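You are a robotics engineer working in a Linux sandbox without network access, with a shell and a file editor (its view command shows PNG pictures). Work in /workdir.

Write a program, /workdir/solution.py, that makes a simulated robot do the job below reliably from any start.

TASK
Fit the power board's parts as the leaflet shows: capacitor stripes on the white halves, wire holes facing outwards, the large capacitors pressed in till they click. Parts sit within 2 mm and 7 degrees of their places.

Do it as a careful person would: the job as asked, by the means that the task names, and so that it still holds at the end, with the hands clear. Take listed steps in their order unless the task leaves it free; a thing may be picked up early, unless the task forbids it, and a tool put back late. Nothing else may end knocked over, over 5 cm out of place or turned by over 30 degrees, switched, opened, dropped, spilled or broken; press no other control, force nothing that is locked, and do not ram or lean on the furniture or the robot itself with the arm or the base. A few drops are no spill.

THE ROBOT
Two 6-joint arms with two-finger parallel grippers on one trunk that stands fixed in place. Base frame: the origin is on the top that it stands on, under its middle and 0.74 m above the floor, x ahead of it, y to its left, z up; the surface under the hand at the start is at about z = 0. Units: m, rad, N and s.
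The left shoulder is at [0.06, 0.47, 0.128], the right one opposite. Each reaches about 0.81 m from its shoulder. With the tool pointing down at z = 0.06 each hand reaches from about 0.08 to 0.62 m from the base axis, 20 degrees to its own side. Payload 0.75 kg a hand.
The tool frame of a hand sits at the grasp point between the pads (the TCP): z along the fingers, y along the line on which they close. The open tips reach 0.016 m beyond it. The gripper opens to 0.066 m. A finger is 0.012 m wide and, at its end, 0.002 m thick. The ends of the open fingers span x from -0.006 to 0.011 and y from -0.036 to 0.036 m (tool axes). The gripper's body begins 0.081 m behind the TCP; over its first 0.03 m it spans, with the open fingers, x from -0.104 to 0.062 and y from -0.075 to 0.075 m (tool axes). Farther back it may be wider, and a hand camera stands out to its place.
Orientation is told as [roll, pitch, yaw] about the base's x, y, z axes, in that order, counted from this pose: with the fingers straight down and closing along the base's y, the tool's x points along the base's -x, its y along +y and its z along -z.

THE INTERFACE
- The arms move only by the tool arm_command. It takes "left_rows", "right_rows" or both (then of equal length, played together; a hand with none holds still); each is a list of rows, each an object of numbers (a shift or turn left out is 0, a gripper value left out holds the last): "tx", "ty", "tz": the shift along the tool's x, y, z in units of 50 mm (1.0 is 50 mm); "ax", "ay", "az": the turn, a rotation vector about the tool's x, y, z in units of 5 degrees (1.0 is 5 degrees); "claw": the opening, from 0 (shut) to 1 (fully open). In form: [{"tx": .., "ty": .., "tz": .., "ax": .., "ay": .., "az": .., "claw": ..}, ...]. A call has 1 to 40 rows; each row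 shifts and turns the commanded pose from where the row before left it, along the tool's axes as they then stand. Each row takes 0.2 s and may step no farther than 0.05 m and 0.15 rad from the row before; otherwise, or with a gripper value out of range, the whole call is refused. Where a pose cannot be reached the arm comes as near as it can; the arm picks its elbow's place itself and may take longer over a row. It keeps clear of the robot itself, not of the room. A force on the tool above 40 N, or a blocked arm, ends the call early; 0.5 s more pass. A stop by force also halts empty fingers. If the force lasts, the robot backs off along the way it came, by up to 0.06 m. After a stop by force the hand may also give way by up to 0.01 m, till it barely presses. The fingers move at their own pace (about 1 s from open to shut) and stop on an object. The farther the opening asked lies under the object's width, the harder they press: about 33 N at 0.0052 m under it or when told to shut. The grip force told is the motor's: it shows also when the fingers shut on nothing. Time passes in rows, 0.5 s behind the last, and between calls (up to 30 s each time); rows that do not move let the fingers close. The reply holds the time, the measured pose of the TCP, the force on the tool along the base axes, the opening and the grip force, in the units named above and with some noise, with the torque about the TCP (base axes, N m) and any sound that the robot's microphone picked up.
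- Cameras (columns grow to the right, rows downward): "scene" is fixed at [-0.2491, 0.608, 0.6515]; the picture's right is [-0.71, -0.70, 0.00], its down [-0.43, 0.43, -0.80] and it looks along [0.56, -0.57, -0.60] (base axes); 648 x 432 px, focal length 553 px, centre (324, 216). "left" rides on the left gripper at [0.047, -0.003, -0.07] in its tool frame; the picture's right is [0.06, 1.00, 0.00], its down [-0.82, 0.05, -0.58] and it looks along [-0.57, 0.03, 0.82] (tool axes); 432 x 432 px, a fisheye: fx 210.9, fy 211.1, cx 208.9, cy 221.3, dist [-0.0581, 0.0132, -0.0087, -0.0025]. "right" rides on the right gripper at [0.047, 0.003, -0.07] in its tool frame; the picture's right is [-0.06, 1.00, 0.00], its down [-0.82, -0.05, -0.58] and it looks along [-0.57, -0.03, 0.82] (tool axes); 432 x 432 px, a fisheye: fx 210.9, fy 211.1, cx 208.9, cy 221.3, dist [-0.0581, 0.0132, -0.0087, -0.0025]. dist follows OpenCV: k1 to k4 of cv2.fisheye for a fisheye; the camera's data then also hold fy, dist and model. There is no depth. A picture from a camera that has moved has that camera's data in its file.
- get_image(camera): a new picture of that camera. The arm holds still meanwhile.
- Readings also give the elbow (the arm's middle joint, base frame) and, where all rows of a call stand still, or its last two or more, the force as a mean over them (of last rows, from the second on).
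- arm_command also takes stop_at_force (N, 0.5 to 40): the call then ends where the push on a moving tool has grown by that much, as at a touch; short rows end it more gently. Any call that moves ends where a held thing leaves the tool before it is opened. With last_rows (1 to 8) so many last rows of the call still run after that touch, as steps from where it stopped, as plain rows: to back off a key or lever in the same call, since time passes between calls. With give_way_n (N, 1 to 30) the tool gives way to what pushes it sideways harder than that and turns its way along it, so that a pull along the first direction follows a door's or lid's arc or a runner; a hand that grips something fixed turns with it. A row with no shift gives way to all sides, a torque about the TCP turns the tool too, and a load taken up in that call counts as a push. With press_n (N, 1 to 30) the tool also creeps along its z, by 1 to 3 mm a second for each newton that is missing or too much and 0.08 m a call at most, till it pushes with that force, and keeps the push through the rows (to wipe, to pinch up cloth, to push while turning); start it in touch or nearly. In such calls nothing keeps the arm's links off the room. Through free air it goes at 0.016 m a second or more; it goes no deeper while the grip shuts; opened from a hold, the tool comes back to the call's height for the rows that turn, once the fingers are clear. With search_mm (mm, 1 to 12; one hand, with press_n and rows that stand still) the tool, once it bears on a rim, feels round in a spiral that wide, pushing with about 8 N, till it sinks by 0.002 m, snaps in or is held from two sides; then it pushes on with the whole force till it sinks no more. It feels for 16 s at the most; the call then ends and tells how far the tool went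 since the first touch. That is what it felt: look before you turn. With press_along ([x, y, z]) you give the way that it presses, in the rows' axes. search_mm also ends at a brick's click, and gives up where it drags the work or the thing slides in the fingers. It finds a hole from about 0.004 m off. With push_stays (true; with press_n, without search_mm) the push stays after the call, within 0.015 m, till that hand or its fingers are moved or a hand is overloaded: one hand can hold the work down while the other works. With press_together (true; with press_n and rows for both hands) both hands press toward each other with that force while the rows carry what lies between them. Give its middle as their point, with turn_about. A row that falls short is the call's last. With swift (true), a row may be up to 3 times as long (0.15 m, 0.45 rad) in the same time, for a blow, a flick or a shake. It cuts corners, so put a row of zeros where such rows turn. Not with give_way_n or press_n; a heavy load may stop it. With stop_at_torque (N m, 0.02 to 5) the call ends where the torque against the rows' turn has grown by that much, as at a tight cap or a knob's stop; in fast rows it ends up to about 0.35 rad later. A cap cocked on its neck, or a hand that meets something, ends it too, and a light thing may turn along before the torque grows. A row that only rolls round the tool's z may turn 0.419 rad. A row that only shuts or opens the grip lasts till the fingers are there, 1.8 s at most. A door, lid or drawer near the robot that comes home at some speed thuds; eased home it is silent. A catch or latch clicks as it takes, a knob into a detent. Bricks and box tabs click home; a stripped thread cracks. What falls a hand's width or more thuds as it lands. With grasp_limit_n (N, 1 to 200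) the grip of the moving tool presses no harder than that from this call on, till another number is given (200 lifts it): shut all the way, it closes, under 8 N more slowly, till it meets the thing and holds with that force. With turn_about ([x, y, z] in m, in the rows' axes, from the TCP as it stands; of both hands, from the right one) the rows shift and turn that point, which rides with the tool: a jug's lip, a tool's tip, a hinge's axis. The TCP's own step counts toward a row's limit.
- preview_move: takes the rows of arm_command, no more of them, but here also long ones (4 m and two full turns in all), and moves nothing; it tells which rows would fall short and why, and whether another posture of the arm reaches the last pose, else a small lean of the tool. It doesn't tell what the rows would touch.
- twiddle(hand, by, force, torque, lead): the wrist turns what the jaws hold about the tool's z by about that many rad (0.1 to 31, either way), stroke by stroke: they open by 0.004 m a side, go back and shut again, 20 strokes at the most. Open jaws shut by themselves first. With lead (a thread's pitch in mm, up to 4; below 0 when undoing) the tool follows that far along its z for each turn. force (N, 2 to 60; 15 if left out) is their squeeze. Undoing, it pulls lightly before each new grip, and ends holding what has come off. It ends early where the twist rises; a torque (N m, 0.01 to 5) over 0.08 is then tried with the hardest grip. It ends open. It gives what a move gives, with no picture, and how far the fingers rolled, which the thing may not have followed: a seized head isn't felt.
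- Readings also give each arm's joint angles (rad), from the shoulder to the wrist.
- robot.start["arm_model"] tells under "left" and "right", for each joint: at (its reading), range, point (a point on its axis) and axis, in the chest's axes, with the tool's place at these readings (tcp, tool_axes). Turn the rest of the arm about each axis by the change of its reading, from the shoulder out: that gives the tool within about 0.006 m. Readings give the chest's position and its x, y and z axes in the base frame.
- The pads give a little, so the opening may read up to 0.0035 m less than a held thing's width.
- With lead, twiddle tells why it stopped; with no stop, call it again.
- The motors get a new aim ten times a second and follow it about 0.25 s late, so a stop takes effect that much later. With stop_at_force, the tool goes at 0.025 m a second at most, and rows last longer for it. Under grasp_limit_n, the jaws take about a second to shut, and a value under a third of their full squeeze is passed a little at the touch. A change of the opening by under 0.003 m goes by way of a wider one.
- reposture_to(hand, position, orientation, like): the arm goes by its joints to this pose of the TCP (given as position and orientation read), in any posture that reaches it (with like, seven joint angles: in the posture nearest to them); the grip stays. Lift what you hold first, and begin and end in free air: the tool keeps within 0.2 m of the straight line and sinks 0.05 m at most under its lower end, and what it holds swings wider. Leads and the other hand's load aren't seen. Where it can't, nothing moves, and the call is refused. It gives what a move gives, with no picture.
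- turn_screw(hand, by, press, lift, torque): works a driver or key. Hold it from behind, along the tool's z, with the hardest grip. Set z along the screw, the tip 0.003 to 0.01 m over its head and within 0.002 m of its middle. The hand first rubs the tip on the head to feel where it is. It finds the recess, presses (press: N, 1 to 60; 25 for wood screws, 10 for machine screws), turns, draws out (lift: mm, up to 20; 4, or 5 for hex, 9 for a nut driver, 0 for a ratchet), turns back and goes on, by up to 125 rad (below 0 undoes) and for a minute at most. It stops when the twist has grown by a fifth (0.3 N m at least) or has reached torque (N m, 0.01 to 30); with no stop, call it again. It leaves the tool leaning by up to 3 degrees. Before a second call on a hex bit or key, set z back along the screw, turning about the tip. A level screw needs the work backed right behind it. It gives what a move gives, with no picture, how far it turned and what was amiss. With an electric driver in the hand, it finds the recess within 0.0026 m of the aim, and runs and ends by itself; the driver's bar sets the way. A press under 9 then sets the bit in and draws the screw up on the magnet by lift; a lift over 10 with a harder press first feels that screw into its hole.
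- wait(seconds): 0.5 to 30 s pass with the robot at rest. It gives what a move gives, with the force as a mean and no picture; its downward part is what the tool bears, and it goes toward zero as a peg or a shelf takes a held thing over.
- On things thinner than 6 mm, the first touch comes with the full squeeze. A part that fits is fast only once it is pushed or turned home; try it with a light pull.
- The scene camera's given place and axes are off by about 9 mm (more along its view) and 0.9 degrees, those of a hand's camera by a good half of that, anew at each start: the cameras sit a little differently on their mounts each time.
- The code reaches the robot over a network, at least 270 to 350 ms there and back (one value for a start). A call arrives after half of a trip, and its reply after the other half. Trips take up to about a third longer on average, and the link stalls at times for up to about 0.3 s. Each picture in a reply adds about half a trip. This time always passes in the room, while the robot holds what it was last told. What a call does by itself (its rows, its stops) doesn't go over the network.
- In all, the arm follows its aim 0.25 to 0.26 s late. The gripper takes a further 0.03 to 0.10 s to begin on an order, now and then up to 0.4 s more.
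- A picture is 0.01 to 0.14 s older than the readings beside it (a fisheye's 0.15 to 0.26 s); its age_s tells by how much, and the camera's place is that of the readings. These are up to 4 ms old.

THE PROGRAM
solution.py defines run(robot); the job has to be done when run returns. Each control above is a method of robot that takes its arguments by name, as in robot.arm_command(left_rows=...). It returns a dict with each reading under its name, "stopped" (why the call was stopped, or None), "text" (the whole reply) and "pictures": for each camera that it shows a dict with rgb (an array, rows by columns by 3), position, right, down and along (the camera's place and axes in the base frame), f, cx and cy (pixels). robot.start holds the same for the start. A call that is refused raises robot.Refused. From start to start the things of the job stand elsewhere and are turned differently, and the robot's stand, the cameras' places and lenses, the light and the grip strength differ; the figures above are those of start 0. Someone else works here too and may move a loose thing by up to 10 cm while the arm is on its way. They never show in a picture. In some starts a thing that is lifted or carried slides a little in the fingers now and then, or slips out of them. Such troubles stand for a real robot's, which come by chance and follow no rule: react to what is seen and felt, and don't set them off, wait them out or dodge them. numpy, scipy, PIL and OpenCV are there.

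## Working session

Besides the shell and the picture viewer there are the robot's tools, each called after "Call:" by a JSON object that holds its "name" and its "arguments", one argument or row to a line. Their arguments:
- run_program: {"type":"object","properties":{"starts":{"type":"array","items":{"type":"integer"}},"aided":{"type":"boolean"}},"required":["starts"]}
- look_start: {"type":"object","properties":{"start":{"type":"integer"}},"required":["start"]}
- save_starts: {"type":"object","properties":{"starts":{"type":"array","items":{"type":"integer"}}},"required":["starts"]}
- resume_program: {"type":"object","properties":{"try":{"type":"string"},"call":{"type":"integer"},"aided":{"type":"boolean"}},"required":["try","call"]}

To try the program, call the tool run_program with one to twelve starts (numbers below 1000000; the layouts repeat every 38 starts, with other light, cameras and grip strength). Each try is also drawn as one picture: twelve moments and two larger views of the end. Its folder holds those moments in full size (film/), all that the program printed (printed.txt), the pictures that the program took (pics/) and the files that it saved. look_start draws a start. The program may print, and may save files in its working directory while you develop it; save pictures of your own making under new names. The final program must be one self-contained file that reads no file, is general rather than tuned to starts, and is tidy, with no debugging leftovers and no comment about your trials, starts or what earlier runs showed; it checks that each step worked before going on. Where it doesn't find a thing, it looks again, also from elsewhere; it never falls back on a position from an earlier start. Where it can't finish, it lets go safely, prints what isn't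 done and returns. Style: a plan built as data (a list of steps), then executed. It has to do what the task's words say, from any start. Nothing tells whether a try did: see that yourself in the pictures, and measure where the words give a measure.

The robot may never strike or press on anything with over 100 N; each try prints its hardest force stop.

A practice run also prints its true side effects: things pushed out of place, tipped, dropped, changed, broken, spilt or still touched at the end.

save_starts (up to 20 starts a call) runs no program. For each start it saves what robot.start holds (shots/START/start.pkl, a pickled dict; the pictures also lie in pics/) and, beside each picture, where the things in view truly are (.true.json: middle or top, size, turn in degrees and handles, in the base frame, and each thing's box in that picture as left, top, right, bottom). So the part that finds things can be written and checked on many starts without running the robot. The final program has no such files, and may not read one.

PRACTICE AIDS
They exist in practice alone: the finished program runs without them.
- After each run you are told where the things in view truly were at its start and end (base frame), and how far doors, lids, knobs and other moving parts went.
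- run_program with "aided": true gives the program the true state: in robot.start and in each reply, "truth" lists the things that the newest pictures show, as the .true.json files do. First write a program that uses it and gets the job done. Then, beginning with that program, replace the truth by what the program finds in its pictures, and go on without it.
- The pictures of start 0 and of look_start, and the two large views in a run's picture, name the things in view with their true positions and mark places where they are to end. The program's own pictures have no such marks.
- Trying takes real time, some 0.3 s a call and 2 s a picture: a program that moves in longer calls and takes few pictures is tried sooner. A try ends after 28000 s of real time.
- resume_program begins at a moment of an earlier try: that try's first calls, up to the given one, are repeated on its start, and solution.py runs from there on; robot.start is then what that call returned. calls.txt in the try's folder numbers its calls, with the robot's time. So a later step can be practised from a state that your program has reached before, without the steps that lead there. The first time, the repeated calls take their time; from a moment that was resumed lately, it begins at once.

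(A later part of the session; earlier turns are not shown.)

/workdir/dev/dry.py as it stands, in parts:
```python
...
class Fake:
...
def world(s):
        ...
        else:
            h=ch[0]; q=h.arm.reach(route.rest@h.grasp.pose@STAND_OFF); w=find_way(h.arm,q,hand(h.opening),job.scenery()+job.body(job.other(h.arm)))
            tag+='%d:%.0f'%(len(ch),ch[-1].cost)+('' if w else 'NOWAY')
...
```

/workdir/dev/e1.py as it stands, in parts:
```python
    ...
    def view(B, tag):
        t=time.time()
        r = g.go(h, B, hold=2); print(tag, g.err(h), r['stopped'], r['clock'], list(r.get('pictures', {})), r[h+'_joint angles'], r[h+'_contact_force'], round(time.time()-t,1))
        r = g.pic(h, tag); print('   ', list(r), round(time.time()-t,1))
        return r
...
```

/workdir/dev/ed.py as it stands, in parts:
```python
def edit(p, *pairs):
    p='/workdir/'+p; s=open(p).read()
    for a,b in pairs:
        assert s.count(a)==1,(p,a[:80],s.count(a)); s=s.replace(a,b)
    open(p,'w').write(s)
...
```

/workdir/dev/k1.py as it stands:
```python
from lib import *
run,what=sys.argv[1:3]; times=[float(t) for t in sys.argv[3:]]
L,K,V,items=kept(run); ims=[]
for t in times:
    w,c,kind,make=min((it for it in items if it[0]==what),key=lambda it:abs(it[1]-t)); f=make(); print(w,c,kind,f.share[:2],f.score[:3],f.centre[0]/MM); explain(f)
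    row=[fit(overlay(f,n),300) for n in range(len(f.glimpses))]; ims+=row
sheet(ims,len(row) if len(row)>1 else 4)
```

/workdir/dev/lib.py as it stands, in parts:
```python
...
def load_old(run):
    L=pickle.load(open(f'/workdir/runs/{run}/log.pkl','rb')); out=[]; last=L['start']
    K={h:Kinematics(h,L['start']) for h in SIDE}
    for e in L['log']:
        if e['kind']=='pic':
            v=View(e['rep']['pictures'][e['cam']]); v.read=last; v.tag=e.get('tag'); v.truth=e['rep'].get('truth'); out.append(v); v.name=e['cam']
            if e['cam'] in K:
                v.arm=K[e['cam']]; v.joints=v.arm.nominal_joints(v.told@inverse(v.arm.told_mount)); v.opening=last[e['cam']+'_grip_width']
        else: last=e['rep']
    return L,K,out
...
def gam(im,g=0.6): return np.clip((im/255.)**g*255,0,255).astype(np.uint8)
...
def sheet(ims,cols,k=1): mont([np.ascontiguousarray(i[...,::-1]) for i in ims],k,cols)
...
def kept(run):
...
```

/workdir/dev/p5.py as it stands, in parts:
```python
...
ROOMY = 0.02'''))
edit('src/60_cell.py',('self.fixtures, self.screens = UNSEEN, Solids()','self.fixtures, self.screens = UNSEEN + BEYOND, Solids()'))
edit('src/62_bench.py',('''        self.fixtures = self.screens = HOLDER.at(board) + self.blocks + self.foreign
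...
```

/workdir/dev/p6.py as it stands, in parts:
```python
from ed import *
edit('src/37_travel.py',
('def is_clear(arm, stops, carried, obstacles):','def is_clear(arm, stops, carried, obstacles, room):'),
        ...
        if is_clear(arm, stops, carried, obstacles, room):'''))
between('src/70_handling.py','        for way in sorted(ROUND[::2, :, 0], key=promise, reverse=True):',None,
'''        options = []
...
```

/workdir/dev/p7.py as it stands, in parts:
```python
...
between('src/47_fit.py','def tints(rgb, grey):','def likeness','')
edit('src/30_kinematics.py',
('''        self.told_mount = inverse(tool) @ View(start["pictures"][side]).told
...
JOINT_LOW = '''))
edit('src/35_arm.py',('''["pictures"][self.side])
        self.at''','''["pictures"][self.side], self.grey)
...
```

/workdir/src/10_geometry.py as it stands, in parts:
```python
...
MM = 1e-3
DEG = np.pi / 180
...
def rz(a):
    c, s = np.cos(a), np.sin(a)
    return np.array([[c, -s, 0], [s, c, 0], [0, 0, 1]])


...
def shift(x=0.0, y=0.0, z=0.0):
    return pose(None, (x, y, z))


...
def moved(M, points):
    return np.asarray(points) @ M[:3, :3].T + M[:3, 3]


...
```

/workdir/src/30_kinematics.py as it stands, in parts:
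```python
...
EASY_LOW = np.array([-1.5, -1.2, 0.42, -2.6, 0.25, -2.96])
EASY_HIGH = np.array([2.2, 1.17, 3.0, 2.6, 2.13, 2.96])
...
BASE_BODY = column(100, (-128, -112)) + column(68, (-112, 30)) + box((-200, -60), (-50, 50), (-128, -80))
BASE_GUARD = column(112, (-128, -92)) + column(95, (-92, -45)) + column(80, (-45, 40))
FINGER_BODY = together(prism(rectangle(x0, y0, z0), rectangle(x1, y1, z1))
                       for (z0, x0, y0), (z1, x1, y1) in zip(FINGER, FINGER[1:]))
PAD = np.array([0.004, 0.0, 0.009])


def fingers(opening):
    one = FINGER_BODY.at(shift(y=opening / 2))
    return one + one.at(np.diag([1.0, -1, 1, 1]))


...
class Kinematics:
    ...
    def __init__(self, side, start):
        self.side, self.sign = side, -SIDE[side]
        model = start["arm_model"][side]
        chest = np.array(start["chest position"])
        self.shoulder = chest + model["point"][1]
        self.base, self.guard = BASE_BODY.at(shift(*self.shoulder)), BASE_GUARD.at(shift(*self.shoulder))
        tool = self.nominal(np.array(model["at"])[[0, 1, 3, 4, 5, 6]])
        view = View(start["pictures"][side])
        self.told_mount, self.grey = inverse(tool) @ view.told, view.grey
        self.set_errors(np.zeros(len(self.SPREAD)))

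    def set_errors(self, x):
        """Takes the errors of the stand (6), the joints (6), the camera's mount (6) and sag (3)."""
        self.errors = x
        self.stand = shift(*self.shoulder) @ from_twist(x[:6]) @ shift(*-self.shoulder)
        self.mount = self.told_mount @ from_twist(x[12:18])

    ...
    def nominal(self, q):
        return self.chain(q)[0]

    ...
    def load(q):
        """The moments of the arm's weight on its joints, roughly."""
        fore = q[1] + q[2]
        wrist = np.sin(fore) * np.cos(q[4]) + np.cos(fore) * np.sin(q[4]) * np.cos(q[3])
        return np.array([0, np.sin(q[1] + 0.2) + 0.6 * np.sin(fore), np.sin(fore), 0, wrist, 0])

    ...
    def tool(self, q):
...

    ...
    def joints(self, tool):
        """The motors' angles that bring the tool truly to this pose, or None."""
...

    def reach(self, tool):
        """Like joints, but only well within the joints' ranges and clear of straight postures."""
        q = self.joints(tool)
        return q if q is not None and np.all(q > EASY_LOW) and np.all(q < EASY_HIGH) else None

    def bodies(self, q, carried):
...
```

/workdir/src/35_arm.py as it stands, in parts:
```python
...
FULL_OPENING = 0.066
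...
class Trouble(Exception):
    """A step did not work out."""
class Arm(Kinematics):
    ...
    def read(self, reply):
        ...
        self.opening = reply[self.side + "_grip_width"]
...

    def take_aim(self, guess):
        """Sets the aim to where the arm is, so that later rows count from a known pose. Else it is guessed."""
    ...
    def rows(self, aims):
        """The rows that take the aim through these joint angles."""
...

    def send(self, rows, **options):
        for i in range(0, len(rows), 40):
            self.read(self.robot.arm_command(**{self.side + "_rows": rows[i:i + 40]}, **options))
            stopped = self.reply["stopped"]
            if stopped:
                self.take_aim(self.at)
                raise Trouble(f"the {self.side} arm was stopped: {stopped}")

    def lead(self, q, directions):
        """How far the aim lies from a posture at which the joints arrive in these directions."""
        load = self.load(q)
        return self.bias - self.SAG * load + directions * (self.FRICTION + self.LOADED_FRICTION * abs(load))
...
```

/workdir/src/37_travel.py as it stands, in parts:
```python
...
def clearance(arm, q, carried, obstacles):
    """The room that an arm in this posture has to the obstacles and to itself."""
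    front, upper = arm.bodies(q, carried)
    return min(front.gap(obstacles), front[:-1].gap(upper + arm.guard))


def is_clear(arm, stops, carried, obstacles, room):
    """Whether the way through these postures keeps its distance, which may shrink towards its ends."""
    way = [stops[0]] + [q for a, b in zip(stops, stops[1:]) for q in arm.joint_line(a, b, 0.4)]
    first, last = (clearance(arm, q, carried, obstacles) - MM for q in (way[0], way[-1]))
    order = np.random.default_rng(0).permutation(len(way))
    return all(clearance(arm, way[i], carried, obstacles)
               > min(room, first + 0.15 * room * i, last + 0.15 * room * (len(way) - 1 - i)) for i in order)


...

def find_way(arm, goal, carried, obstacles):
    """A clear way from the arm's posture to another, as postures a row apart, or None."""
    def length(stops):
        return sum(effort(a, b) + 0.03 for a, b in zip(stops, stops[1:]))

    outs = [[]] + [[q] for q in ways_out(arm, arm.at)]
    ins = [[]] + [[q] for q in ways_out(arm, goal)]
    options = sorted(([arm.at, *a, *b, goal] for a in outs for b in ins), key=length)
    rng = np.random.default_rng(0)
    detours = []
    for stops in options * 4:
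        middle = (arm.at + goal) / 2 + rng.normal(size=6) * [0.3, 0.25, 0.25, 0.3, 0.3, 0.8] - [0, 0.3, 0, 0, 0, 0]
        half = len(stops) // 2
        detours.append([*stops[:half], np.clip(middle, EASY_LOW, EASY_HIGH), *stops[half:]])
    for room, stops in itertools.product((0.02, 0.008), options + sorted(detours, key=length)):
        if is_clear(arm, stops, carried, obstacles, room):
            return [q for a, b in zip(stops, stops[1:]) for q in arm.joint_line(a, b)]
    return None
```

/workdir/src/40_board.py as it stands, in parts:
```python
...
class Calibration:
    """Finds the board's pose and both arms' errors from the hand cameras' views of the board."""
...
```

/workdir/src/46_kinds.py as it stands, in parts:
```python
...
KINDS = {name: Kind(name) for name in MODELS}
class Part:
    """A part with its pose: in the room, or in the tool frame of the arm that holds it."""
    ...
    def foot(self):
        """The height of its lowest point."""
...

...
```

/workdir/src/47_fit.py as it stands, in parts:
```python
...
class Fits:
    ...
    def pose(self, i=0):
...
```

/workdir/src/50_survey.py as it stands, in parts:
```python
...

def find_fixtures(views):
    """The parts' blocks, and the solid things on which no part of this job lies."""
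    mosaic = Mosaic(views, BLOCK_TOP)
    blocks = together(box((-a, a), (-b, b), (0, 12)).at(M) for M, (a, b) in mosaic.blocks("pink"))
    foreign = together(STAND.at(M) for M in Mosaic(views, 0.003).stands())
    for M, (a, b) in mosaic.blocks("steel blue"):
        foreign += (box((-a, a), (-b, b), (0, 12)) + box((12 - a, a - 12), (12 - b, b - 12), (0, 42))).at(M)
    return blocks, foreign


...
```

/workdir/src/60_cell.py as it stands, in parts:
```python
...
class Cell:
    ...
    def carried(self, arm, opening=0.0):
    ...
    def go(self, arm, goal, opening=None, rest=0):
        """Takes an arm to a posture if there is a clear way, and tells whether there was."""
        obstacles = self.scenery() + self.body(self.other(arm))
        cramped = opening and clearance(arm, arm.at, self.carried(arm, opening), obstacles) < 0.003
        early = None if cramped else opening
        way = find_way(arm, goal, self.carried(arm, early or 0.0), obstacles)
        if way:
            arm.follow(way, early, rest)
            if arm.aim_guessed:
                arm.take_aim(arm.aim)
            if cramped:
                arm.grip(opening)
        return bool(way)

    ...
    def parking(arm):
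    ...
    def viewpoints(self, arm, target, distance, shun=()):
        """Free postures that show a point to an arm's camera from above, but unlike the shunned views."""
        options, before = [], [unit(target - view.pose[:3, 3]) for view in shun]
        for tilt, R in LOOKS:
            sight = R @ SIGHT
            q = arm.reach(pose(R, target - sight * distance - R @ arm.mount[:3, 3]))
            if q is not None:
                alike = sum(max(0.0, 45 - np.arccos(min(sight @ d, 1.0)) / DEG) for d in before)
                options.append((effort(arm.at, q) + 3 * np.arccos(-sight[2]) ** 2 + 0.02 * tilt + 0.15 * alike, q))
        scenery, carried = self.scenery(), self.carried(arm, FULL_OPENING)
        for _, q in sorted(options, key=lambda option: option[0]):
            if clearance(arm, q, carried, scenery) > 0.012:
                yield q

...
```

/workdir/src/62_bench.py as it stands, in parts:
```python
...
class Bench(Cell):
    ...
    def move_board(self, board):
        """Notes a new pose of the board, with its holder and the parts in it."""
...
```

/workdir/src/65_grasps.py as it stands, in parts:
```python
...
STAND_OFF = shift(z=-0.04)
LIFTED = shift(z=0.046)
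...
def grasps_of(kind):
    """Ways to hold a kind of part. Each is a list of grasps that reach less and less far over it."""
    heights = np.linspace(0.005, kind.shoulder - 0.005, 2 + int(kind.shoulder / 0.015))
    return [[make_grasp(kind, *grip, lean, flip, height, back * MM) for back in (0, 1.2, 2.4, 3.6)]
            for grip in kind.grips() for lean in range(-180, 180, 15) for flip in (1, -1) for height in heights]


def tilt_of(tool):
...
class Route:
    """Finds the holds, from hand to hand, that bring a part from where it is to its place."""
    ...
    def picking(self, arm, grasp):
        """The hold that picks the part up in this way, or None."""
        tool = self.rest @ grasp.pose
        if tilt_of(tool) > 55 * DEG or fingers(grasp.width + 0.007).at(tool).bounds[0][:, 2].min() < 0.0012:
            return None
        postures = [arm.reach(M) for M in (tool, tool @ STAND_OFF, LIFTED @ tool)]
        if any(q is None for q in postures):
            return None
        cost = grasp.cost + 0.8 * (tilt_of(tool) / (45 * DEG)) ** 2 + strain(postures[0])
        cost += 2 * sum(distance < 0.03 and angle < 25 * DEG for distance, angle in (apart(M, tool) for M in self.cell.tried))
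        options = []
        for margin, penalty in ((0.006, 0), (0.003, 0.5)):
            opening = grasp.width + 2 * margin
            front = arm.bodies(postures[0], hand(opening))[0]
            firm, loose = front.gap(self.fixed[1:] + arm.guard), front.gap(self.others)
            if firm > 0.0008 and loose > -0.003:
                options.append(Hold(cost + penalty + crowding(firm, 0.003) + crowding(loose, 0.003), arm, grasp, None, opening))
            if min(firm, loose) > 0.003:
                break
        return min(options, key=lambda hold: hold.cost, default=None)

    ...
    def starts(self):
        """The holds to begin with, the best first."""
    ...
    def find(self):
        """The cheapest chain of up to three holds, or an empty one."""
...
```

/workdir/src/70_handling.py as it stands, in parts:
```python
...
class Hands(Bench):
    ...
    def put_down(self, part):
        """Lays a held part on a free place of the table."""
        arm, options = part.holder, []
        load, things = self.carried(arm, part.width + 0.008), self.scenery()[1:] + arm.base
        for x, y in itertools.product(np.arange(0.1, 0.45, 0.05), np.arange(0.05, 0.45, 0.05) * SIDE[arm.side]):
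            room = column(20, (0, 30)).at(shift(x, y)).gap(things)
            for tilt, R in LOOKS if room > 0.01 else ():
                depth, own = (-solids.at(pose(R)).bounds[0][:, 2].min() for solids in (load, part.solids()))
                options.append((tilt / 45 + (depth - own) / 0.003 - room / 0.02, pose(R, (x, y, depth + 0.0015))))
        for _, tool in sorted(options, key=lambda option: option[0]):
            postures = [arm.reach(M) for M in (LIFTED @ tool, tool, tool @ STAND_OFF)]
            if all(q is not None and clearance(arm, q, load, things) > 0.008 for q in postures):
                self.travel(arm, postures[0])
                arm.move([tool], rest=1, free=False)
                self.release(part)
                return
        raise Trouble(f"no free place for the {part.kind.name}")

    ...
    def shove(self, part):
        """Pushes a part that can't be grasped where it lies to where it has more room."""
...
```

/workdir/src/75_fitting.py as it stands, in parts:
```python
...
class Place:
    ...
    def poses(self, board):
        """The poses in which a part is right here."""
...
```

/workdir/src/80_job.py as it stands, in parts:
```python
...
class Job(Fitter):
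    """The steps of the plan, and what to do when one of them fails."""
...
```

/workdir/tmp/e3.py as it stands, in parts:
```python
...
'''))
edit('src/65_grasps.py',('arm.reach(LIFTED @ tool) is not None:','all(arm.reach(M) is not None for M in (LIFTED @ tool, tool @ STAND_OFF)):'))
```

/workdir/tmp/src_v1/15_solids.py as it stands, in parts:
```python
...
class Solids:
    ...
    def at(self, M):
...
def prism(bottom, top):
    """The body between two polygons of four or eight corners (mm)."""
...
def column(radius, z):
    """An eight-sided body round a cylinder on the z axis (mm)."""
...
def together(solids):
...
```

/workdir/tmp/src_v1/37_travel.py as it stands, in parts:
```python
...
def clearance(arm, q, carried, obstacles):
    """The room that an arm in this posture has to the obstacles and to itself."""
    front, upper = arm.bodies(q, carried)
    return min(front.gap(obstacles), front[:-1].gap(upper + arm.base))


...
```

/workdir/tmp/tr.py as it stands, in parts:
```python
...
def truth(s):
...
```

```bash
cd /workdir/dev; python - <<'E'
from ed import *
edit('src/30_kinematics.py',
("BASE_GUARD = column(112, (-128, -92)) + column(95, (-92, -45)) + column(80, (-45, 40))\n",""),
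("PAD = np.array([0.004, 0.0, 0.009])\n","""PAD = np.array([0.004, 0.0, 0.009])

# The robot holds the balls of its hand off those of the arm's foot: x, y, z and radius. Each has a twin at -y.
FINGER_BALLS = np.array([(2, 1, 2, 17), (-16, 12, -40, 19), (22, 18, -49, 13), (19, 17, -25, 7)]) * MM
PALM_BALLS = np.array([(6, 58, -91, 26), (57, 0, -88, 12), (-90, 22, -112, 21)]) * MM
FOOT_BALLS = np.array([(84, 50, 73, 18), (68, 17, 58, 39), (-21, 58, 59, 51), (48, 56, 55, 38), (3, 0, 143, 36)]) * MM
"""),
("        self.base, self.guard = BASE_BODY.at(shift(*self.shoulder)), BASE_GUARD.at(shift(*self.shoulder))\n",
 "        self.base, self.barred = BASE_BODY.at(shift(*self.shoulder)), []\n"),
('''    def reach(self, tool):
        """Like joints, but only well within the joints' ranges and clear of straight postures."""
        q = self.joints(tool)
        return q if q is not None and np.all(q > EASY_LOW) and np.all(q < EASY_HIGH) else None
''','''    def leeway(self, q, opening):
        """How far the hand is from where the robot holds it off the arm's foot."""
        balls = np.vstack([FINGER_BALLS + (0, opening / 2, 0, 0), PALM_BALLS])
        balls = np.vstack([balls, balls * (1, -1, 1, 1)])
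        centres = moved(self.nominal(q), balls[:, :3]) - self.shoulder * (1, 1, 0)
        centres[:, 1] = abs(centres[:, 1])
        return (np.linalg.norm(centres[:, None] - FOOT_BALLS[:, :3], axis=-1) - balls[:, 3:] - FOOT_BALLS[:, 3]).min()

    def reach(self, tool, opening=0.0):
        """Like joints, but only well within the joints' ranges, and clear of straight postures and of the arm's foot."""
        q = self.joints(tool)
        if q is None or np.any(q < EASY_LOW) or np.any(q > EASY_HIGH):
            return None
        near = np.linalg.norm(tool[:3, 3] - self.shoulder) < 0.3
        if near and (self.leeway(q, opening) < 0.002 or any(abs(q - other).max() < 0.08 for other in self.barred)):
            return None
        return q
'''))
edit('src/35_arm.py',
('''                raise Trouble(f"the {self.side} arm was stopped: {stopped}")
''','''                raise Trouble(f"the {self.side} arm was stopped: {stopped}")
        if held_back:
            self.barred.append(self.aim)
            self.take_aim(self.at)
'''),
('''    def send(self, rows, **options):
        for i in range(0, len(rows), 40):
            self.read(self.robot.arm_command(**{self.side + "_rows": rows[i:i + 40]}, **options))
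''','''    def send(self, rows, **options):
        held_back = False
        for i in range(0, len(rows), 40):
            self.read(self.robot.arm_command(**{self.side + "_rows": rows[i:i + 40]}, **options))
            held_back |= f"{self.side} hand out of reach" in self.reply["text"]
'''))
edit('src/37_travel.py',
("upper + arm.guard))","upper + arm.base))"),
('''def is_clear(arm, stops, carried, obstacles, room):''','''def is_clear(arm, stops, room_at, room):'''),
("(clearance(arm, q, carried, obstacles) - MM for q","(room_at(q) - MM for q"),
('''    return all(clearance(arm, way[i], carried, obstacles)
               > min(room, first + 0.15 * room * i, last + 0.15 * room * (len(way) - 1 - i)) for i in order)''',
'''    return all(room_at(way[i]) > min(room, first + 0.15 * room * i, last + 0.15 * room * (len(way) - 1 - i)) for i in order)'''),
("def find_way(arm, goal, carried, obstacles):","def find_way(arm, goal, opening, carried, obstacles):"),
('''for a, b in zip(stops, stops[1:]))

    outs''','''for a, b in zip(stops, stops[1:]))

    def room_at(q):
        return min(clearance(arm, q, carried, obstacles), 2 * arm.leeway(q, opening))

    outs'''),
("is_clear(arm, stops, carried, obstacles, room):\n            return","is_clear(arm, stops, room_at, room):\n            return"))
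edit('src/60_cell.py',
('''        cramped = opening and clearance(arm, arm.at, self.carried(arm, opening), obstacles) < 0.003
        early = None if cramped else opening
        way = find_way(arm, goal, self.carried(arm, early or 0.0), obstacles)
''','''        cramped = opening and min(clearance(arm, arm.at, self.carried(arm, opening), obstacles), arm.leeway(arm.at, opening)) < 0.003
        early = None if cramped else opening
        way = find_way(arm, goal, arm.opening if early is None else early, self.carried(arm, early or 0.0), obstacles)
'''),
("R @ arm.mount[:3, 3]))\n","R @ arm.mount[:3, 3]), FULL_OPENING)\n"))
edit('src/65_grasps.py',
("heights = np.linspace(0.005, kind.shoulder - 0.005, 2 + int(kind.shoulder / 0.015))","margin = min(0.005, kind.shoulder - 0.0112)\n    heights = np.linspace(margin, kind.shoulder - margin, max(3, 2 + int(kind.shoulder / 0.015)))"),
("postures = [arm.reach(M) for M in (tool, tool @ STAND_OFF, LIFTED @ tool)]","postures = [arm.reach(M, grasp.width + 0.009) for M in (tool, tool @ STAND_OFF, LIFTED @ tool)]"),
("self.fixed[1:] + arm.guard","self.fixed[1:] + arm.base"),
("            if firm > 0.0008 and loose > -0.003:\n","            firm = min(firm, *(arm.leeway(q, opening) - 0.001 for q in postures))\n            if firm > 0.0008 and loose > -0.003:\n"))
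edit('src/70_handling.py',("postures = [arm.reach(M) for M in (LIFTED @ tool, tool, tool @ STAND_OFF)]","postures = [arm.reach(M, part.width + 0.008) for M in (LIFTED @ tool, tool, tool @ STAND_OFF)]"))
edit('dev/dry.py',("find_way(h.arm,q,hand","find_way(h.arm,q,h.opening,hand"))
E
cat > dry3.py <<'E'
from dry import *
for s in map(int,sys.argv[1:]):
    job=world(s); arm=job.arms[0]
    for p in list(job.parts):
        d=(p.centre-arm.shoulder)[:2]
        if np.hypot(*d)<0.172:
            place=[pl for pl in job.places if pl.name==p.kind.name][0]; r=Route(job,p,place.poses(job.board)); st=r.starts(); ch=r.find()
            vp=[next(job.viewpoints(arm,p.centre,d),None) is not None for d in (0.14,0.182)]
            print(s,p.kind.name,round(np.hypot(*d)/MM),'starts',len(st),'tilts',sorted({round(tilt_of(r.rest@h.grasp.pose)/DEG) for h in st}),'chain',len(ch),ch and round(ch[-1].cost,1),vp,flush=True)
E
python dry3.py 1 5 6 7 8 10 11 13 14 15 16 18 & python dry3.py 19 24 26 27 28 29 30 31 33 34 35 36 > ../tmp/o2; wait; cat ../tmp/o2
```

```text
1 screw terminal 155 starts 0 tilts [] chain 0 [] [True, True]
5 screw terminal 165 starts 7 tilts [0, 15] chain 2 4.4 [True, True]
6 transformer 151 starts 24 tilts [0, 15, 30, 45] chain 1 1.9 [True, True]
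7 screw terminal 163 starts 8 tilts [0, 15] chain 2 5.3 [True, True]
8 screw terminal 140 starts 3 tilts [15] chain 3 9.2 [True, True]
10 screw terminal 152 starts 4 tilts [0, 15] chain 3 9.2 [True, True]
11 choke 158 starts 109 tilts [0, 15, 30, 45] chain 1 0.4 [True, True]
13 transformer 165 starts 29 tilts [0, 15, 30, 45] chain 1 0.2 [True, True]
14 screw terminal 158 starts 3 tilts [15] chain 2 5.3 [True, True]
14 large capacitor 167 starts 17 tilts [0, 15, 30, 45] chain 2 4.9 [True, True]
15 screw terminal 156 starts 6 tilts [0, 15] chain 2 4.4 [True, True]
15 power relay 135 starts 14 tilts [0, 15, 30, 45] chain 1 0.3 [True, True]
16 large capacitor 159 starts 26 tilts [0, 15, 30, 45] chain 1 1.3 [True, True]
18 power relay 165 starts 45 tilts [0, 15, 30, 45] chain 1 0.2 [True, True]
19 film capacitor 153 starts 1 tilts [0] chain 2 4.4 [True, True]
24 screw terminal 127 starts 0 tilts [] chain 0 [] [True, True]
26 power relay 139 starts 9 tilts [15, 30, 45] chain 1 0.3 [True, True]
27 power relay 117 starts 1 tilts [30] chain 1 1.8 [True, True]
27 large capacitor 152 starts 18 tilts [0, 15, 30, 45] chain 1 1.2 [True, True]
28 screw terminal 160 starts 0 tilts [] chain 0 [] [True, True]
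29 film capacitor 154 starts 0 tilts [] chain 0 [] [True, True]
30 large capacitor 127 starts 6 tilts [15, 30, 45] chain 3 8.2 [True, True]
31 choke 146 starts 42 tilts [0, 15, 30, 45] chain 1 0.4 [True, True]
33 transformer 149 starts 25 tilts [0, 15, 30, 45] chain 1 0.2 [True, True]
34 power relay 170 starts 46 tilts [0, 15, 30, 45] chain 1 0.2 [True, True]
35 screw terminal 141 starts 6 tilts [0, 15] chain 2 4.4 [True, True]
36 screw terminal 129 starts 1 tilts [15] chain 3 9.2 [True, True]
```

```bash
cd /workdir/dev; cat > dry4.py <<'E'
from dry import *
class Done(Exception): pass
def trial(job,p,rng):
    out=''
    for n in range(5):
        st=Route(job,p).starts()
        if st: return out+'OK(%d)'%len(st)
        job.travel=lambda *a,**k: None
        for a in job.arms: a.move=lambda *a,**k: None
        before=p.centre
        try: job.shove(p)
        except Trouble as e: return out+'STUCK'
        d=p.centre-before; c=p.centre; p.pose=shift(*c)@pose(rz(rng.normal()*0.5))@shift(*-c)@p.pose
        out+='r%.0f '%(np.hypot(*(c-job.arms[0].shoulder)[:2])/MM)
    return out+'FAIL'
if __name__=='__main__':
    rng=np.random.default_rng(0)
    for s in map(int,sys.argv[1:]):
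        job=world(s); arm=job.arms[0]
        for p in list(job.parts):
            d=(p.centre-arm.shoulder)[:2]; P0=p.pose
            if np.hypot(*d)<0.162:
                for k in range(4):
                    p.pose=P0; c=p.centre; p.pose=shift(*c+rng.normal(size=3)*[0.003,0.003,0])@pose(rz(k*np.pi/4))@shift(*-c)@P0; t=time.process_time()
                    print(s,p.kind.name,round(np.hypot(*d)/MM),k,trial(job,p,rng),'cpu %.0f'%(time.process_time()-t),flush=True)
                p.pose=P0
E
python dry4.py 1 24 36 30 & python dry4.py 28 29 27 8 > ../tmp/o2; wait; cat ../tmp/o2
```

```text
1 screw terminal 155 0 r185 OK(12) cpu 2
1 screw terminal 155 1 OK(3) cpu 0
1 screw terminal 155 2 OK(6) cpu 0
1 screw terminal 155 3 OK(2) cpu 0
24 screw terminal 127 0 OK(1) cpu 0
24 screw terminal 127 1 OK(2) cpu 0
24 screw terminal 127 2 r158 OK(6) cpu 2
24 screw terminal 127 3 r142 r172 OK(9) cpu 3
36 screw terminal 129 0 OK(1) cpu 0
36 screw terminal 129 1 OK(3) cpu 0
36 screw terminal 129 2 r159 OK(3) cpu 1
36 screw terminal 129 3 r155 OK(6) cpu 1
30 large capacitor 127 0 OK(4) cpu 0
30 large capacitor 127 1 OK(3) cpu 0
30 large capacitor 127 2 OK(1) cpu 0
30 large capacitor 127 3 r147 OK(11) cpu 3
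28 screw terminal 160 0 r188 OK(12) cpu 3
28 screw terminal 160 1 OK(6) cpu 0
28 screw terminal 160 2 OK(6) cpu 0
28 screw terminal 160 3 r193 OK(9) cpu 3
29 film capacitor 154 0 r177 OK(6) cpu 2
29 film capacitor 154 1 OK(3) cpu 0
29 film capacitor 154 2 OK(1) cpu 0
29 film capacitor 154 3 r189 OK(6) cpu 2
27 power relay 117 0 OK(1) cpu 0
27 power relay 117 1 r137 OK(10) cpu 3
27 power relay 117 2 OK(5) cpu 0
27 power relay 117 3 r116 r113 r116 r95 STUCK cpu 7
27 large capacitor 152 0 OK(15) cpu 0
27 large capacitor 152 1 OK(13) cpu 0
27 large capacitor 152 2 OK(15) cpu 0
27 large capacitor 152 3 OK(1) cpu 0
8 screw terminal 140 0 OK(3) cpu 0
8 screw terminal 140 1 OK(6) cpu 0
8 screw terminal 140 2 r159 OK(2) cpu 1
8 screw terminal 140 3 r160 OK(6) cpu 1
```

```bash
cd /workdir; grep -n -m3 -A6 "fit the screw terminal at (-80" runs/025_start2/trace.txt | cut -c1-200; cd dev; python - <<'E'
from lib import *
L,K,V,items=kept('025_start2')
its=[it for it in items if it[0]=='examine' and it[2]=='screw terminal']
f=its[0][3](); ims=[gam(g.view.rgb) for g in f.glimpses]
sheet(ims,2)
E
cp ../tmp/m.png ../tmp/a.png; python k1.py 025_start5 held 2829; cp ../tmp/m.png ../tmp/b.png;  python k1.py 025_start12 held 1591; python - <<'E'
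import cv2,numpy as np
a,b=cv2.imread('/workdir/tmp/b.png'),cv2.imread('/workdir/tmp/m.png'); cv2.imwrite('/workdir/tmp/b.png',np.vstack([a,b]))
E
```

```text
79: 757  == fit the screw terminal at (-80, -52) mm of the board cpu 194
80- 766  examined screw terminal 0.32 -> screw terminal [260. 117.   6.] t90 foot -0.1 0.49 true [261. 118.   6.] t90
81- 766  route  cpu 0.1
82- 766  SHOVE screw terminal
83- 766  TROUBLE there is no way to get at the screw terminal ['fit', 'advance', 'shove']
84- 786  examined screw terminal 0.49 -> screw terminal [260. 117.   6.] t90 foot -0.0 0.46 true [261. 118.   6.] t90
85- 786  route  cpu 0.1
held 2814.6 large capacitor [0.652 0.61 ] [2624.643 2441.074 2160.573] [2.776 0.003 4.97 ]
2625 prior -16 | F 124/286 C 126/243 M 195/243 P 0/0 col 4592/4706 | F 57/163 C 85/173 M 0/0 P 21/22 col 2719/2735 | F 53/166 C 140/214 M 88/124 P 19/23 col 3481/3548 | F 58/166 C 167/203 M 1/61 P 10/23 col 2585/2678 | F 36/160 C 95/208 M 0/0 P 5/22 col 3663/3747 [ 0.1  0.1  0.3 -0.  -0.2 -0.1  0.2 -0.  -0.3  0.2]
held 1576.8 small capacitor [0.626 0.574] [1502.171 1380.506] [ 3.017  0.04  20.088]
1502 prior -9 | F 63/167 C 61/102 M 63/102 P 0/0 col 1796/2009 | F 41/100 C 80/134 M 0/0 P 13/21 col 1720/1746 | F 26/114 C 73/135 M 0/0 P 18/21 col 2143/2171 | F 38/104 C 82/137 M 29/35 P 19/21 col 1756/1783 | F 44/100 C 70/150 M 54/72 P 12/21 col 1731/1806 [-0.1 -0.1 -0.2 -0.1  0.1  0.2 -0.1 -0.   0.2 -0.1]
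```

View /workdir/tmp/a.png

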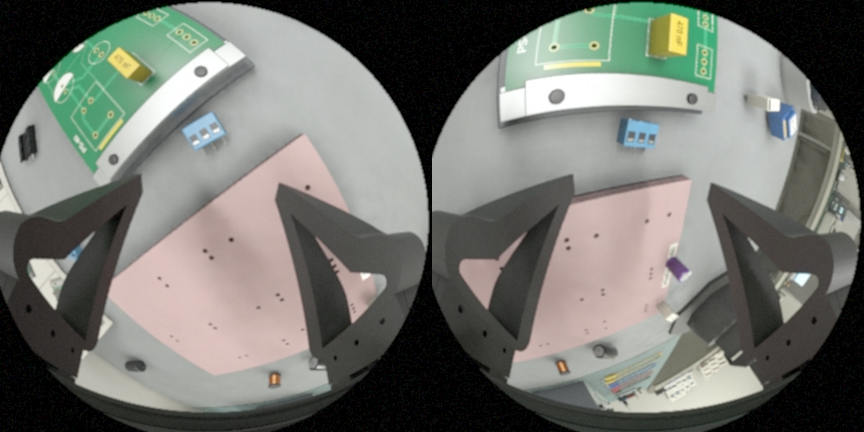

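View /workdir/tmp/b.png

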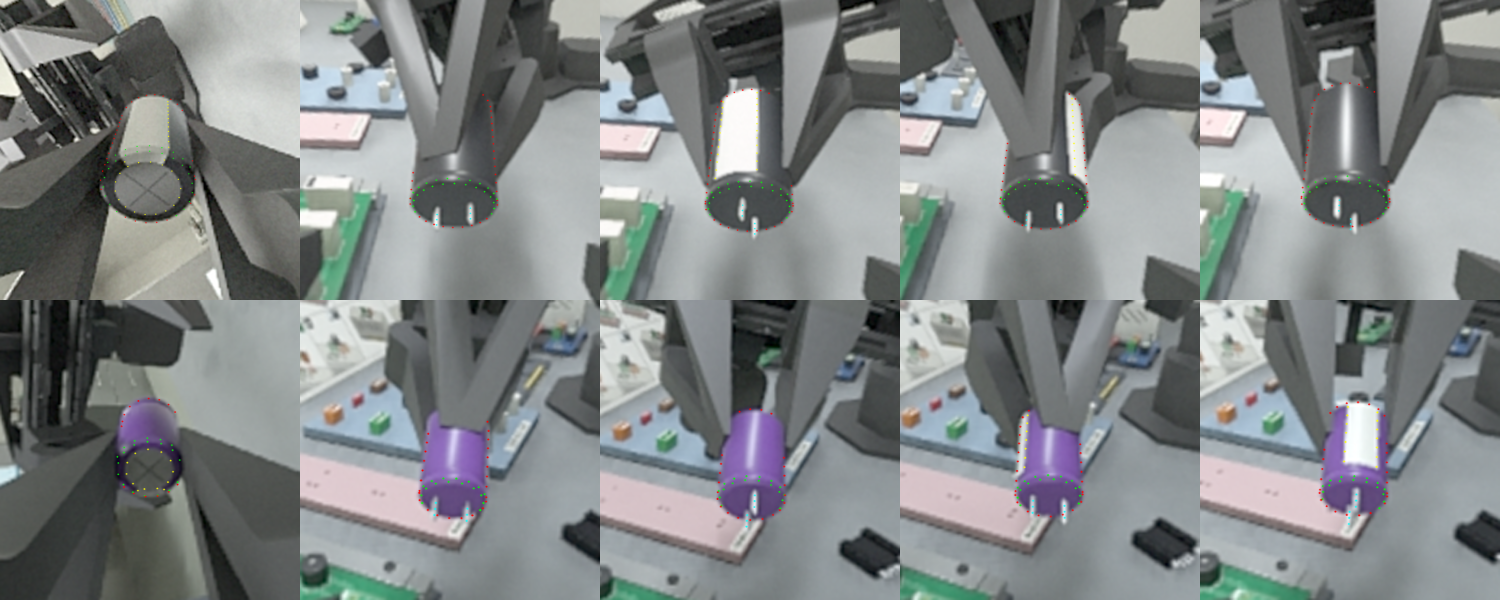

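```bash
cd /workdir; awk '$1>=1560 && $1<=1790' runs/025_start12/trace.txt | grep -v "bear\|board q" | cut -c1-170; echo; awk '$1>=2800' runs/025_start5/trace.txt | grep -v "bear\|board q" | cut -c1-170 | head -24; cat dev/h1.py
```

```text
1591  held 0.63 1502  [-0.  1.  1.] [-0.9  0.   4.6] sway [ 0.7  1.  -0.6]
1591  route r(2,180,h23) 0.0 cpu 0.0
1591  insert tilt 2
1608   slide 0.5 share 0.49
1621   peck aim [-0.  0.] hover [0.2 0.2 0.2] [-0.8  0.3  2.2] end [-0.1 -0.1  0.2] [ 0.6 -0.1 -0.5] F10
1629   peck aim [-0.5  0. ] hover [ 0.4 -0.3 -0.1] [-0.   1.4  8.9] end [-0.6 -0.3 -0.1] [ 0.2 -0.5 -0.6] F10
1641   peck aim [-0.5  0.5] hover [0.3 0.1 0.2] [-0.6  1.9  9.9] end [-0.6  0.3  0.3] [-0.7  0.8 -0.6] F10
1642   slide 0.5 share 0.42
1651   peck aim [-0.8 -0.5] hover [-0.1  0.  -0.1] [-0.8 -0.1  1. ] end [ 0.2 -0.  -0.2] [-0.6  1.9 -0.6] F9
1659   peck aim [-0.8 -0.8] hover [ 0.5 -0.2  0.1] [-0.9  0.1  4.3] end [-0.4  0.1  0.1] [-1.6 -1.9 -0.4] F12
1664   peck aim [-0.8 -0.5] hover [ 0.3 -0.1 -0.2] [-0.7  0.6  5.8] end [-0.3  0.1 -0.2] [-0.8  0.1 -0.7] F11
1666   slide 0.3 share 0.44
1678   peck aim [1.  0.7] hover [ 0.1  0.  -0.2] [1.4 2.  3.7] end [-0.5  0.3 -0.2] [ 0.8  1.3 -0.8] F12
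1682   peck aim [ 0.3 -1.2] hover [-0.1  0.   0.2] [ 0.6 -0.2  4.2] end [-0.7  0.   0.1] [ 0.4 -2.  -0.8] F10
1689   peck aim [ 1.8 -0.3] hover [ 0.4 -0.1 -0.2] [2.1 1.1 7.9] end [-0.5  0.3 -0.2] [ 1.4 -0.2 -0.9] F11
1690   slide 0.0 share 0.43
1695   peck aim [-1.3 -0.7] hover [ 0.1 -0.2 -0.1] [-0.8  0.2  5.7] end [-0.7  0.   0. ] [-1.1 -0.9 -1. ] F6
1702   peck aim [-2.3  0.5] hover [ 0.2 -0.1 -0.1] [-2.3  1.4  5.5] end [-0.2  0.2 -0.1] [-2.8  0.8 -1.1] F12
1715   peck aim [ 1.8 -1.2] hover [ 0.5 -0.3  0.1] [2.9 0.7 9.2] end [-0.8  0.1  0.1] [ 2.2 -2.2 -1.3] F14
1715  TROUBLE the pins of the small capacitor did not find their holes ['fit', 'advance', 'insert']
1720  FIND BOARD
1724  board moved [0. 0. 0.] [0.1 0.  0. ]
1724  route r(2,180,h23) 0.0 cpu 0.0
1762  held 0.59 1313  [0. 1. 1.] [ 0.2 -0.1 -0.9] sway [ 1.   1.4 -0.6]
1762  route r(2,0,h22) 0.0 cpu 0.0
1762  insert tilt 2
1769   slide 0.3 share 0.51
1781   peck aim [ 0. -0.] hover [0.1 0.3 0. ] [-0.3 -0.1 -0. ] end [-0.1  0.3 -0. ] [ 0.2 -0.1 -3.2] F1

2829  held 0.65 2625 rival 2441 [ 0. -1.  2.] [-1.6  0.   2. ] sway [-0.2 -0.6 -0.3]
2829  route r(0,0,h16) 0.0 cpu 0.0
2829  insert tilt 0
2837   slide 0.5 share 0.55
2846   peck aim [0. 0.] hover [0.7 0.2 0. ] [-1.1  0.7  4.6] end [0.5 0.  0. ] [0.1 0.6 1. ] F15
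2858   peck aim [ 0.  -0.5] hover [0.2 0.6 0.3] [-1.5  0.8 10.7] end [-0.5 -0.6  0. ] [0.1 0.7 0.9] F16
2863   peck aim [-0.  -0.7] hover [ 0.2  0.4 -0. ] [-1.5 -0.1  6.9] end [ 0.1 -0.2  0.9] [-0.6 -0.4  1.4] F15
2865   slide 0.5 share 0.48
2878   peck aim [ 0.8 -0.8] hover [ 0.3  0.3 -0. ] [-0.1  0.4  8. ] end [-0.4 -0.3 -0.1] [ 0.7 -1.1  0.3] F15
2886   peck aim [1.3 0.2] hover [0.2 0.9 0.1] [-0.1  0.8  6.7] end [-0.3  0.  -0.4] [1.6 0.5 0.7] F16
2892   peck aim [-1.2  0.2] hover [ 0.  -0.1  0.3] [-2.5  0.9  5.4] end [-0.3 -0.5  0.2] [-1.5  0.3  0.6] F15
2894   slide 0.5 share 0.48
2904   peck aim [-0.5 -1.2] hover [0.2 0.  0. ] [-1.2 -0.6  6.1] end [-0.2 -0.7 -0. ] [-0.2 -1.   0.5] F15
2916   peck aim [-0.2  1.7] hover [ 0.6 -0.1 -0.1] [0.3 2.7 6.6] end [ 0.1 -0.5 -0. ] [0.9 2.7 0.8] F15
2928   peck aim [-0.7  1.8] hover [ 0.9  0.6 -0.3] [-3.8  3.9  9.5] end [ 0.2 -0.5 -0.4] [-2.2  3.1  0.6] F14
2929   slide 0.5 share 0.49
2940   peck aim [-0.8  1.5] hover [-0.2  0.2  0.1] [-1.4  2.1  4.7] end [-0.5 -0.3  1.5] [-1.3 -0.5  1.2] F14
2952   peck aim [-0.8  1.8] hover [ 0.4  0.7 -0.4] [-2.   4.   4.1] end [-0.1  0.2 -0.6] [-1.6  2.9  0.5] F14
2964   peck aim [-0.5  1.5] hover [ 0.1  0.7 -0.1] [-2.   1.9  7.2] end [-0.3  0.1  0.1] [-1.4  0.5  0.6] F13
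2964  TROUBLE the pins of the large capacitor did not find their holes ['fit', 'advance', 'insert']
2975  CRASH Traceback (most recent call last):
  File "solution.py", line 2944, in traced
    try: action(*a)
         ~~~~~~^^^^
from lib import *
# error of the believed pose of a held part over the board, beside the truth
for run in sys.argv[1:]:
    L,K,V=load(run); by={v.call:v for v in V}; board=L['extra']['board']; last=None; out=[]
    hol=[t for v in V for t in v.truth or [] if t['name']=='power board holder']; hc=np.array(hol[0]['centre'])
    for what,call,p in L['extra']['kept']:
        if what=='held': last=p; 
        if what=='slide' and last and last['kind']==p['kind']:
            c,P,B,centre,radius,slide,frame,*_=p['glimpses'][0]; v=by[c]
            if np.linalg.norm(centre-last['centre'][0])>1e-4: continue
            kind=KINDS[p['kind']]; M=frame@pose(last['R'][0],last['centre'][0]-last['R'][0]@kind.middle)
            if M[2,2]<0.99 or M[2,3]>0.075: continue
            mid=moved(M,UP*(kind.size[2]-0.006)/2)
            t=min([t for t in v.truth if t['name']==p['kind']],key=lambda t:np.linalg.norm(np.array(t['centre'])-mid),default=None)
            if t is None: continue
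            e=(np.array(t['centre'])-hc-[0,-0.002,0])-(mid-board[:3,3]+[0,0,0.008]); yaw=np.arctan2(M[1,0],M[0,0])/DEG
            out.append('%4.0f %-7s e %s yaw %.0f tilt %s'%(v.read['clock'],p['kind'][:7],(e/MM).round(1),(t['yaw']-yaw+90)%180-90,t['tilt']))
    print(run); print('\n'.join(out))
```

```bash
cd /workdir/dev; cat > dry5.py <<'E'
from dry import *
def replay(run):
    L=pickle.load(open(f'/workdir/runs/{run}/log.pkl','rb')); job=Job(Fake(L['start']))
    for a in job.arms: a.set_errors(L['extra']['errors'][a.side]); a.at=a.aim=job.parking(a)
    sc=[p for w,c,p in L['extra']['kept'] if w=='scene'][0]
    job.calibration=Calibration(job.arms,L['extra']['board'])
    C=sc['fixtures']; job.corners=C
    job.blocks=together(prism(c[:4]/MM,c[4:8]/MM) for c in C[3:-3] if abs(c[:,2].max()-0.012)<1e-4); job.foreign=together(prism(c[:4]/MM,c[4:8]/MM) for c in C[3:-3] if abs(c[:,2].max()-0.012)>1e-4)
    job.move_board(job.board)
    for n,P,odds in sc['parts']: p=Part(KINDS[n],P); p.odds=odds; job.parts.append(p)
    return job
if __name__=='__main__':
    job=replay('025_start2')
    for c in job.corners: print((c[:4,:2]/MM).round().tolist(),c[:,2].max())
    for p in job.parts: print(p.kind.name,(p.centre/MM).round(),round(p.certainty,2))
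    print([t for t in truth(2) if 'block' in t['name'] or 'holder' in t['name']])
E
python dry5.py
```

```text
[[203.0, 100.0], [202.0, -140.0], [346.0, -141.0], [347.0, 99.0]] 0.0225
[[203.0, 100.0], [203.0, 78.0], [347.0, 77.0], [347.0, 99.0]] 0.027999999999999997
[[202.0, -118.0], [202.0, -140.0], [346.0, -141.0], [346.0, -119.0]] 0.027999999999999997
[[438.0, -244.0], [438.0, -182.0], [222.0, -182.0], [222.0, -244.0]] 0.012
[[209.0, 154.0], [456.0, 154.0], [456.0, 363.0], [209.0, 363.0]] 0.012
[[519.0, -216.0], [714.0, -214.0], [711.0, 208.0], [516.0, 206.0]] 0.267
[[484.0, -768.0], [679.0, -772.0], [686.0, -350.0], [491.0, -347.0]] 0.267
[[434.0, -431.0], [434.0, -289.0], [206.0, -289.0], [206.0, -431.0]] 0.012
[[422.0, -419.0], [422.0, -301.0], [218.0, -301.0], [218.0, -419.0]] 0.042
[[300.0, 548.0], [900.0, 548.0], [900.0, 900.0], [300.0, 900.0]] 0.125
[[560.0, 580.0], [900.0, 580.0], [900.0, 900.0], [560.0, 900.0]] 0.35000000000000003
[[200.0, -900.0], [900.0, -900.0], [900.0, -470.0], [200.0, -470.0]] 0.08
large capacitor [596. 303.  12.] 0.5
film capacitor [ 400. -130.    5.] 0.61
transformer [60. 86. 20.] 0.45
large capacitor [308. 425.  12.] 0.42
heat sink [414. -44.   6.] 0.4
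power relay [ 474. -155.   18.] 0.42
choke [384. 421.  17.] 0.42
buzzer [409. 111.  13.] 0.43
power relay [124.  73.  18.] 0.34
power relay [212. 341.  25.] 0.31
small capacitor [423.  78.   8.] 0.32
screw terminal [453. 100.   6.] 0.33
screw terminal [260. 117.   6.] 0.32
heat sink [170. 469.  19.] 0.23
small capacitor [216. 268.   6.] 0.18
[]
```

```bash
cd /workdir/dev; python h1.py 025_start12 | grep small; python h1.py 025_start5 | tail -5; python k1.py 025_start12 slide 1608 1642 1690 1769;  cp ../tmp/m.png ../tmp/b.png; python k1.py 025_start5 slide 2837 2865 2894 2929; cp ../tmp/m.png ../tmp/c.png; python k1.py 025_start12 held 1750; python - <<'E'
import cv2,numpy as np
ims=[cv2.imread('/workdir/tmp/%s.png'%n) for n in 'bcm']; cv2.imwrite('/workdir/tmp/b.png',np.vstack([np.pad(i,((0,0),(0,1500-i.shape[1]),(0,0))) for i in ims]))
E
```

```text
1608 small c e [-0.7 -0.6  0.6] yaw -20 tilt 1
1642 small c e [-0.6 -0.3  1.2] yaw -20 tilt 1
1666 small c e [-0.6 -0.3  1.1] yaw -20 tilt 0
1690 small c e [-0.8 -0.7  1.2] yaw -20 tilt 0
1769 small c e [-0.3 -0.1  1.1] yaw -1 tilt 0
1927 small c e [-1.  -0.2 -0.5] yaw 0 tilt 1
2471 large c e [ 0.3 -0.2 -1.1] yaw -0 tilt 0
2837 large c e [-0.1  0.4 -0.1] yaw -10 tilt 0
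2865 large c e [-0.6 -0.4  0.3] yaw -11 tilt 0
2894 large c e [-0.2  0.6  0.6] yaw -10 tilt 1
2929 large c e [0.1 0.5 0.6] yaw -11 tilt 1
slide 1608.0 small capacitor [0.487] [290.739] [ 3.464  0.04  20.312]
291 prior -0 | F 49/152 C 62/108 M 59/102 P 0/0 col 1742/2009 [0. 0.]
slide 1642.3 small capacitor [0.42] [250.809] [ 3.464  0.04  20.312]
251 prior -0 | F 41/152 C 57/108 M 50/102 P 0/0 col 1632/2009 [0. 0.]
slide 1690.4 small capacitor [0.43] [256.904] [ 3.017  0.04  20.088]
257 prior -0 | F 57/152 C 35/108 M 59/102 P 0/0 col 1634/2017 [0. 0.]
slide 1769.2 small capacitor [0.507] [305.587] [ 3.473 -0.071 19.291]
306 prior -0 | F 65/153 C 62/106 M 59/102 P 0/0 col 1774/2062 [0. 0.]
slide 2837.2 large capacitor [0.547] [670.449] [2.343 0.003 4.72 ]
670 prior -0 | F 96/285 C 100/249 M 132/243 P 0/0 col 4541/4728 [0. 0.]
slide 2864.6 large capacitor [0.483] [592.087] [2.343 0.003 4.72 ]
592 prior -0 | F 102/285 C 84/249 M 124/243 P 0/0 col 4065/4728 [0. 0.]
slide 2893.5 large capacitor [0.477] [584.761] [2.343 0.003 4.72 ]
585 prior -0 | F 101/285 C 101/249 M 123/243 P 0/0 col 3912/4728 [0. 0.]
slide 2928.9 large capacitor [0.487] [596.032] [2.343 0.003 4.72 ]
596 prior -0 | F 117/285 C 100/249 M 123/243 P 0/0 col 3946/4728 [0. 0.]
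held 1747.7 small capacitor [0.585 0.516] [1312.859 1141.524] [ 3.25  -0.071 19.178]
1313 prior -5 | F 57/161 C 82/103 M 66/102 P 0/0 col 1840/2070 | F 26/69 C 38/121 M 28/43 P 9/22 col 1328/1354 | F 34/98 C 70/144 M 0/0 P 18/23 col 1960/1975 | F 16/69 C 70/129 M 42/43 P 3/22 col 1275/1289 | F 31/97 C 76/142 M 68/87 P 18/21 col 1368/1424 [-0.1 -0.1 -0.1  0.   0.1  0.1 -0.1 -0.1  0.1 -0.1]
```

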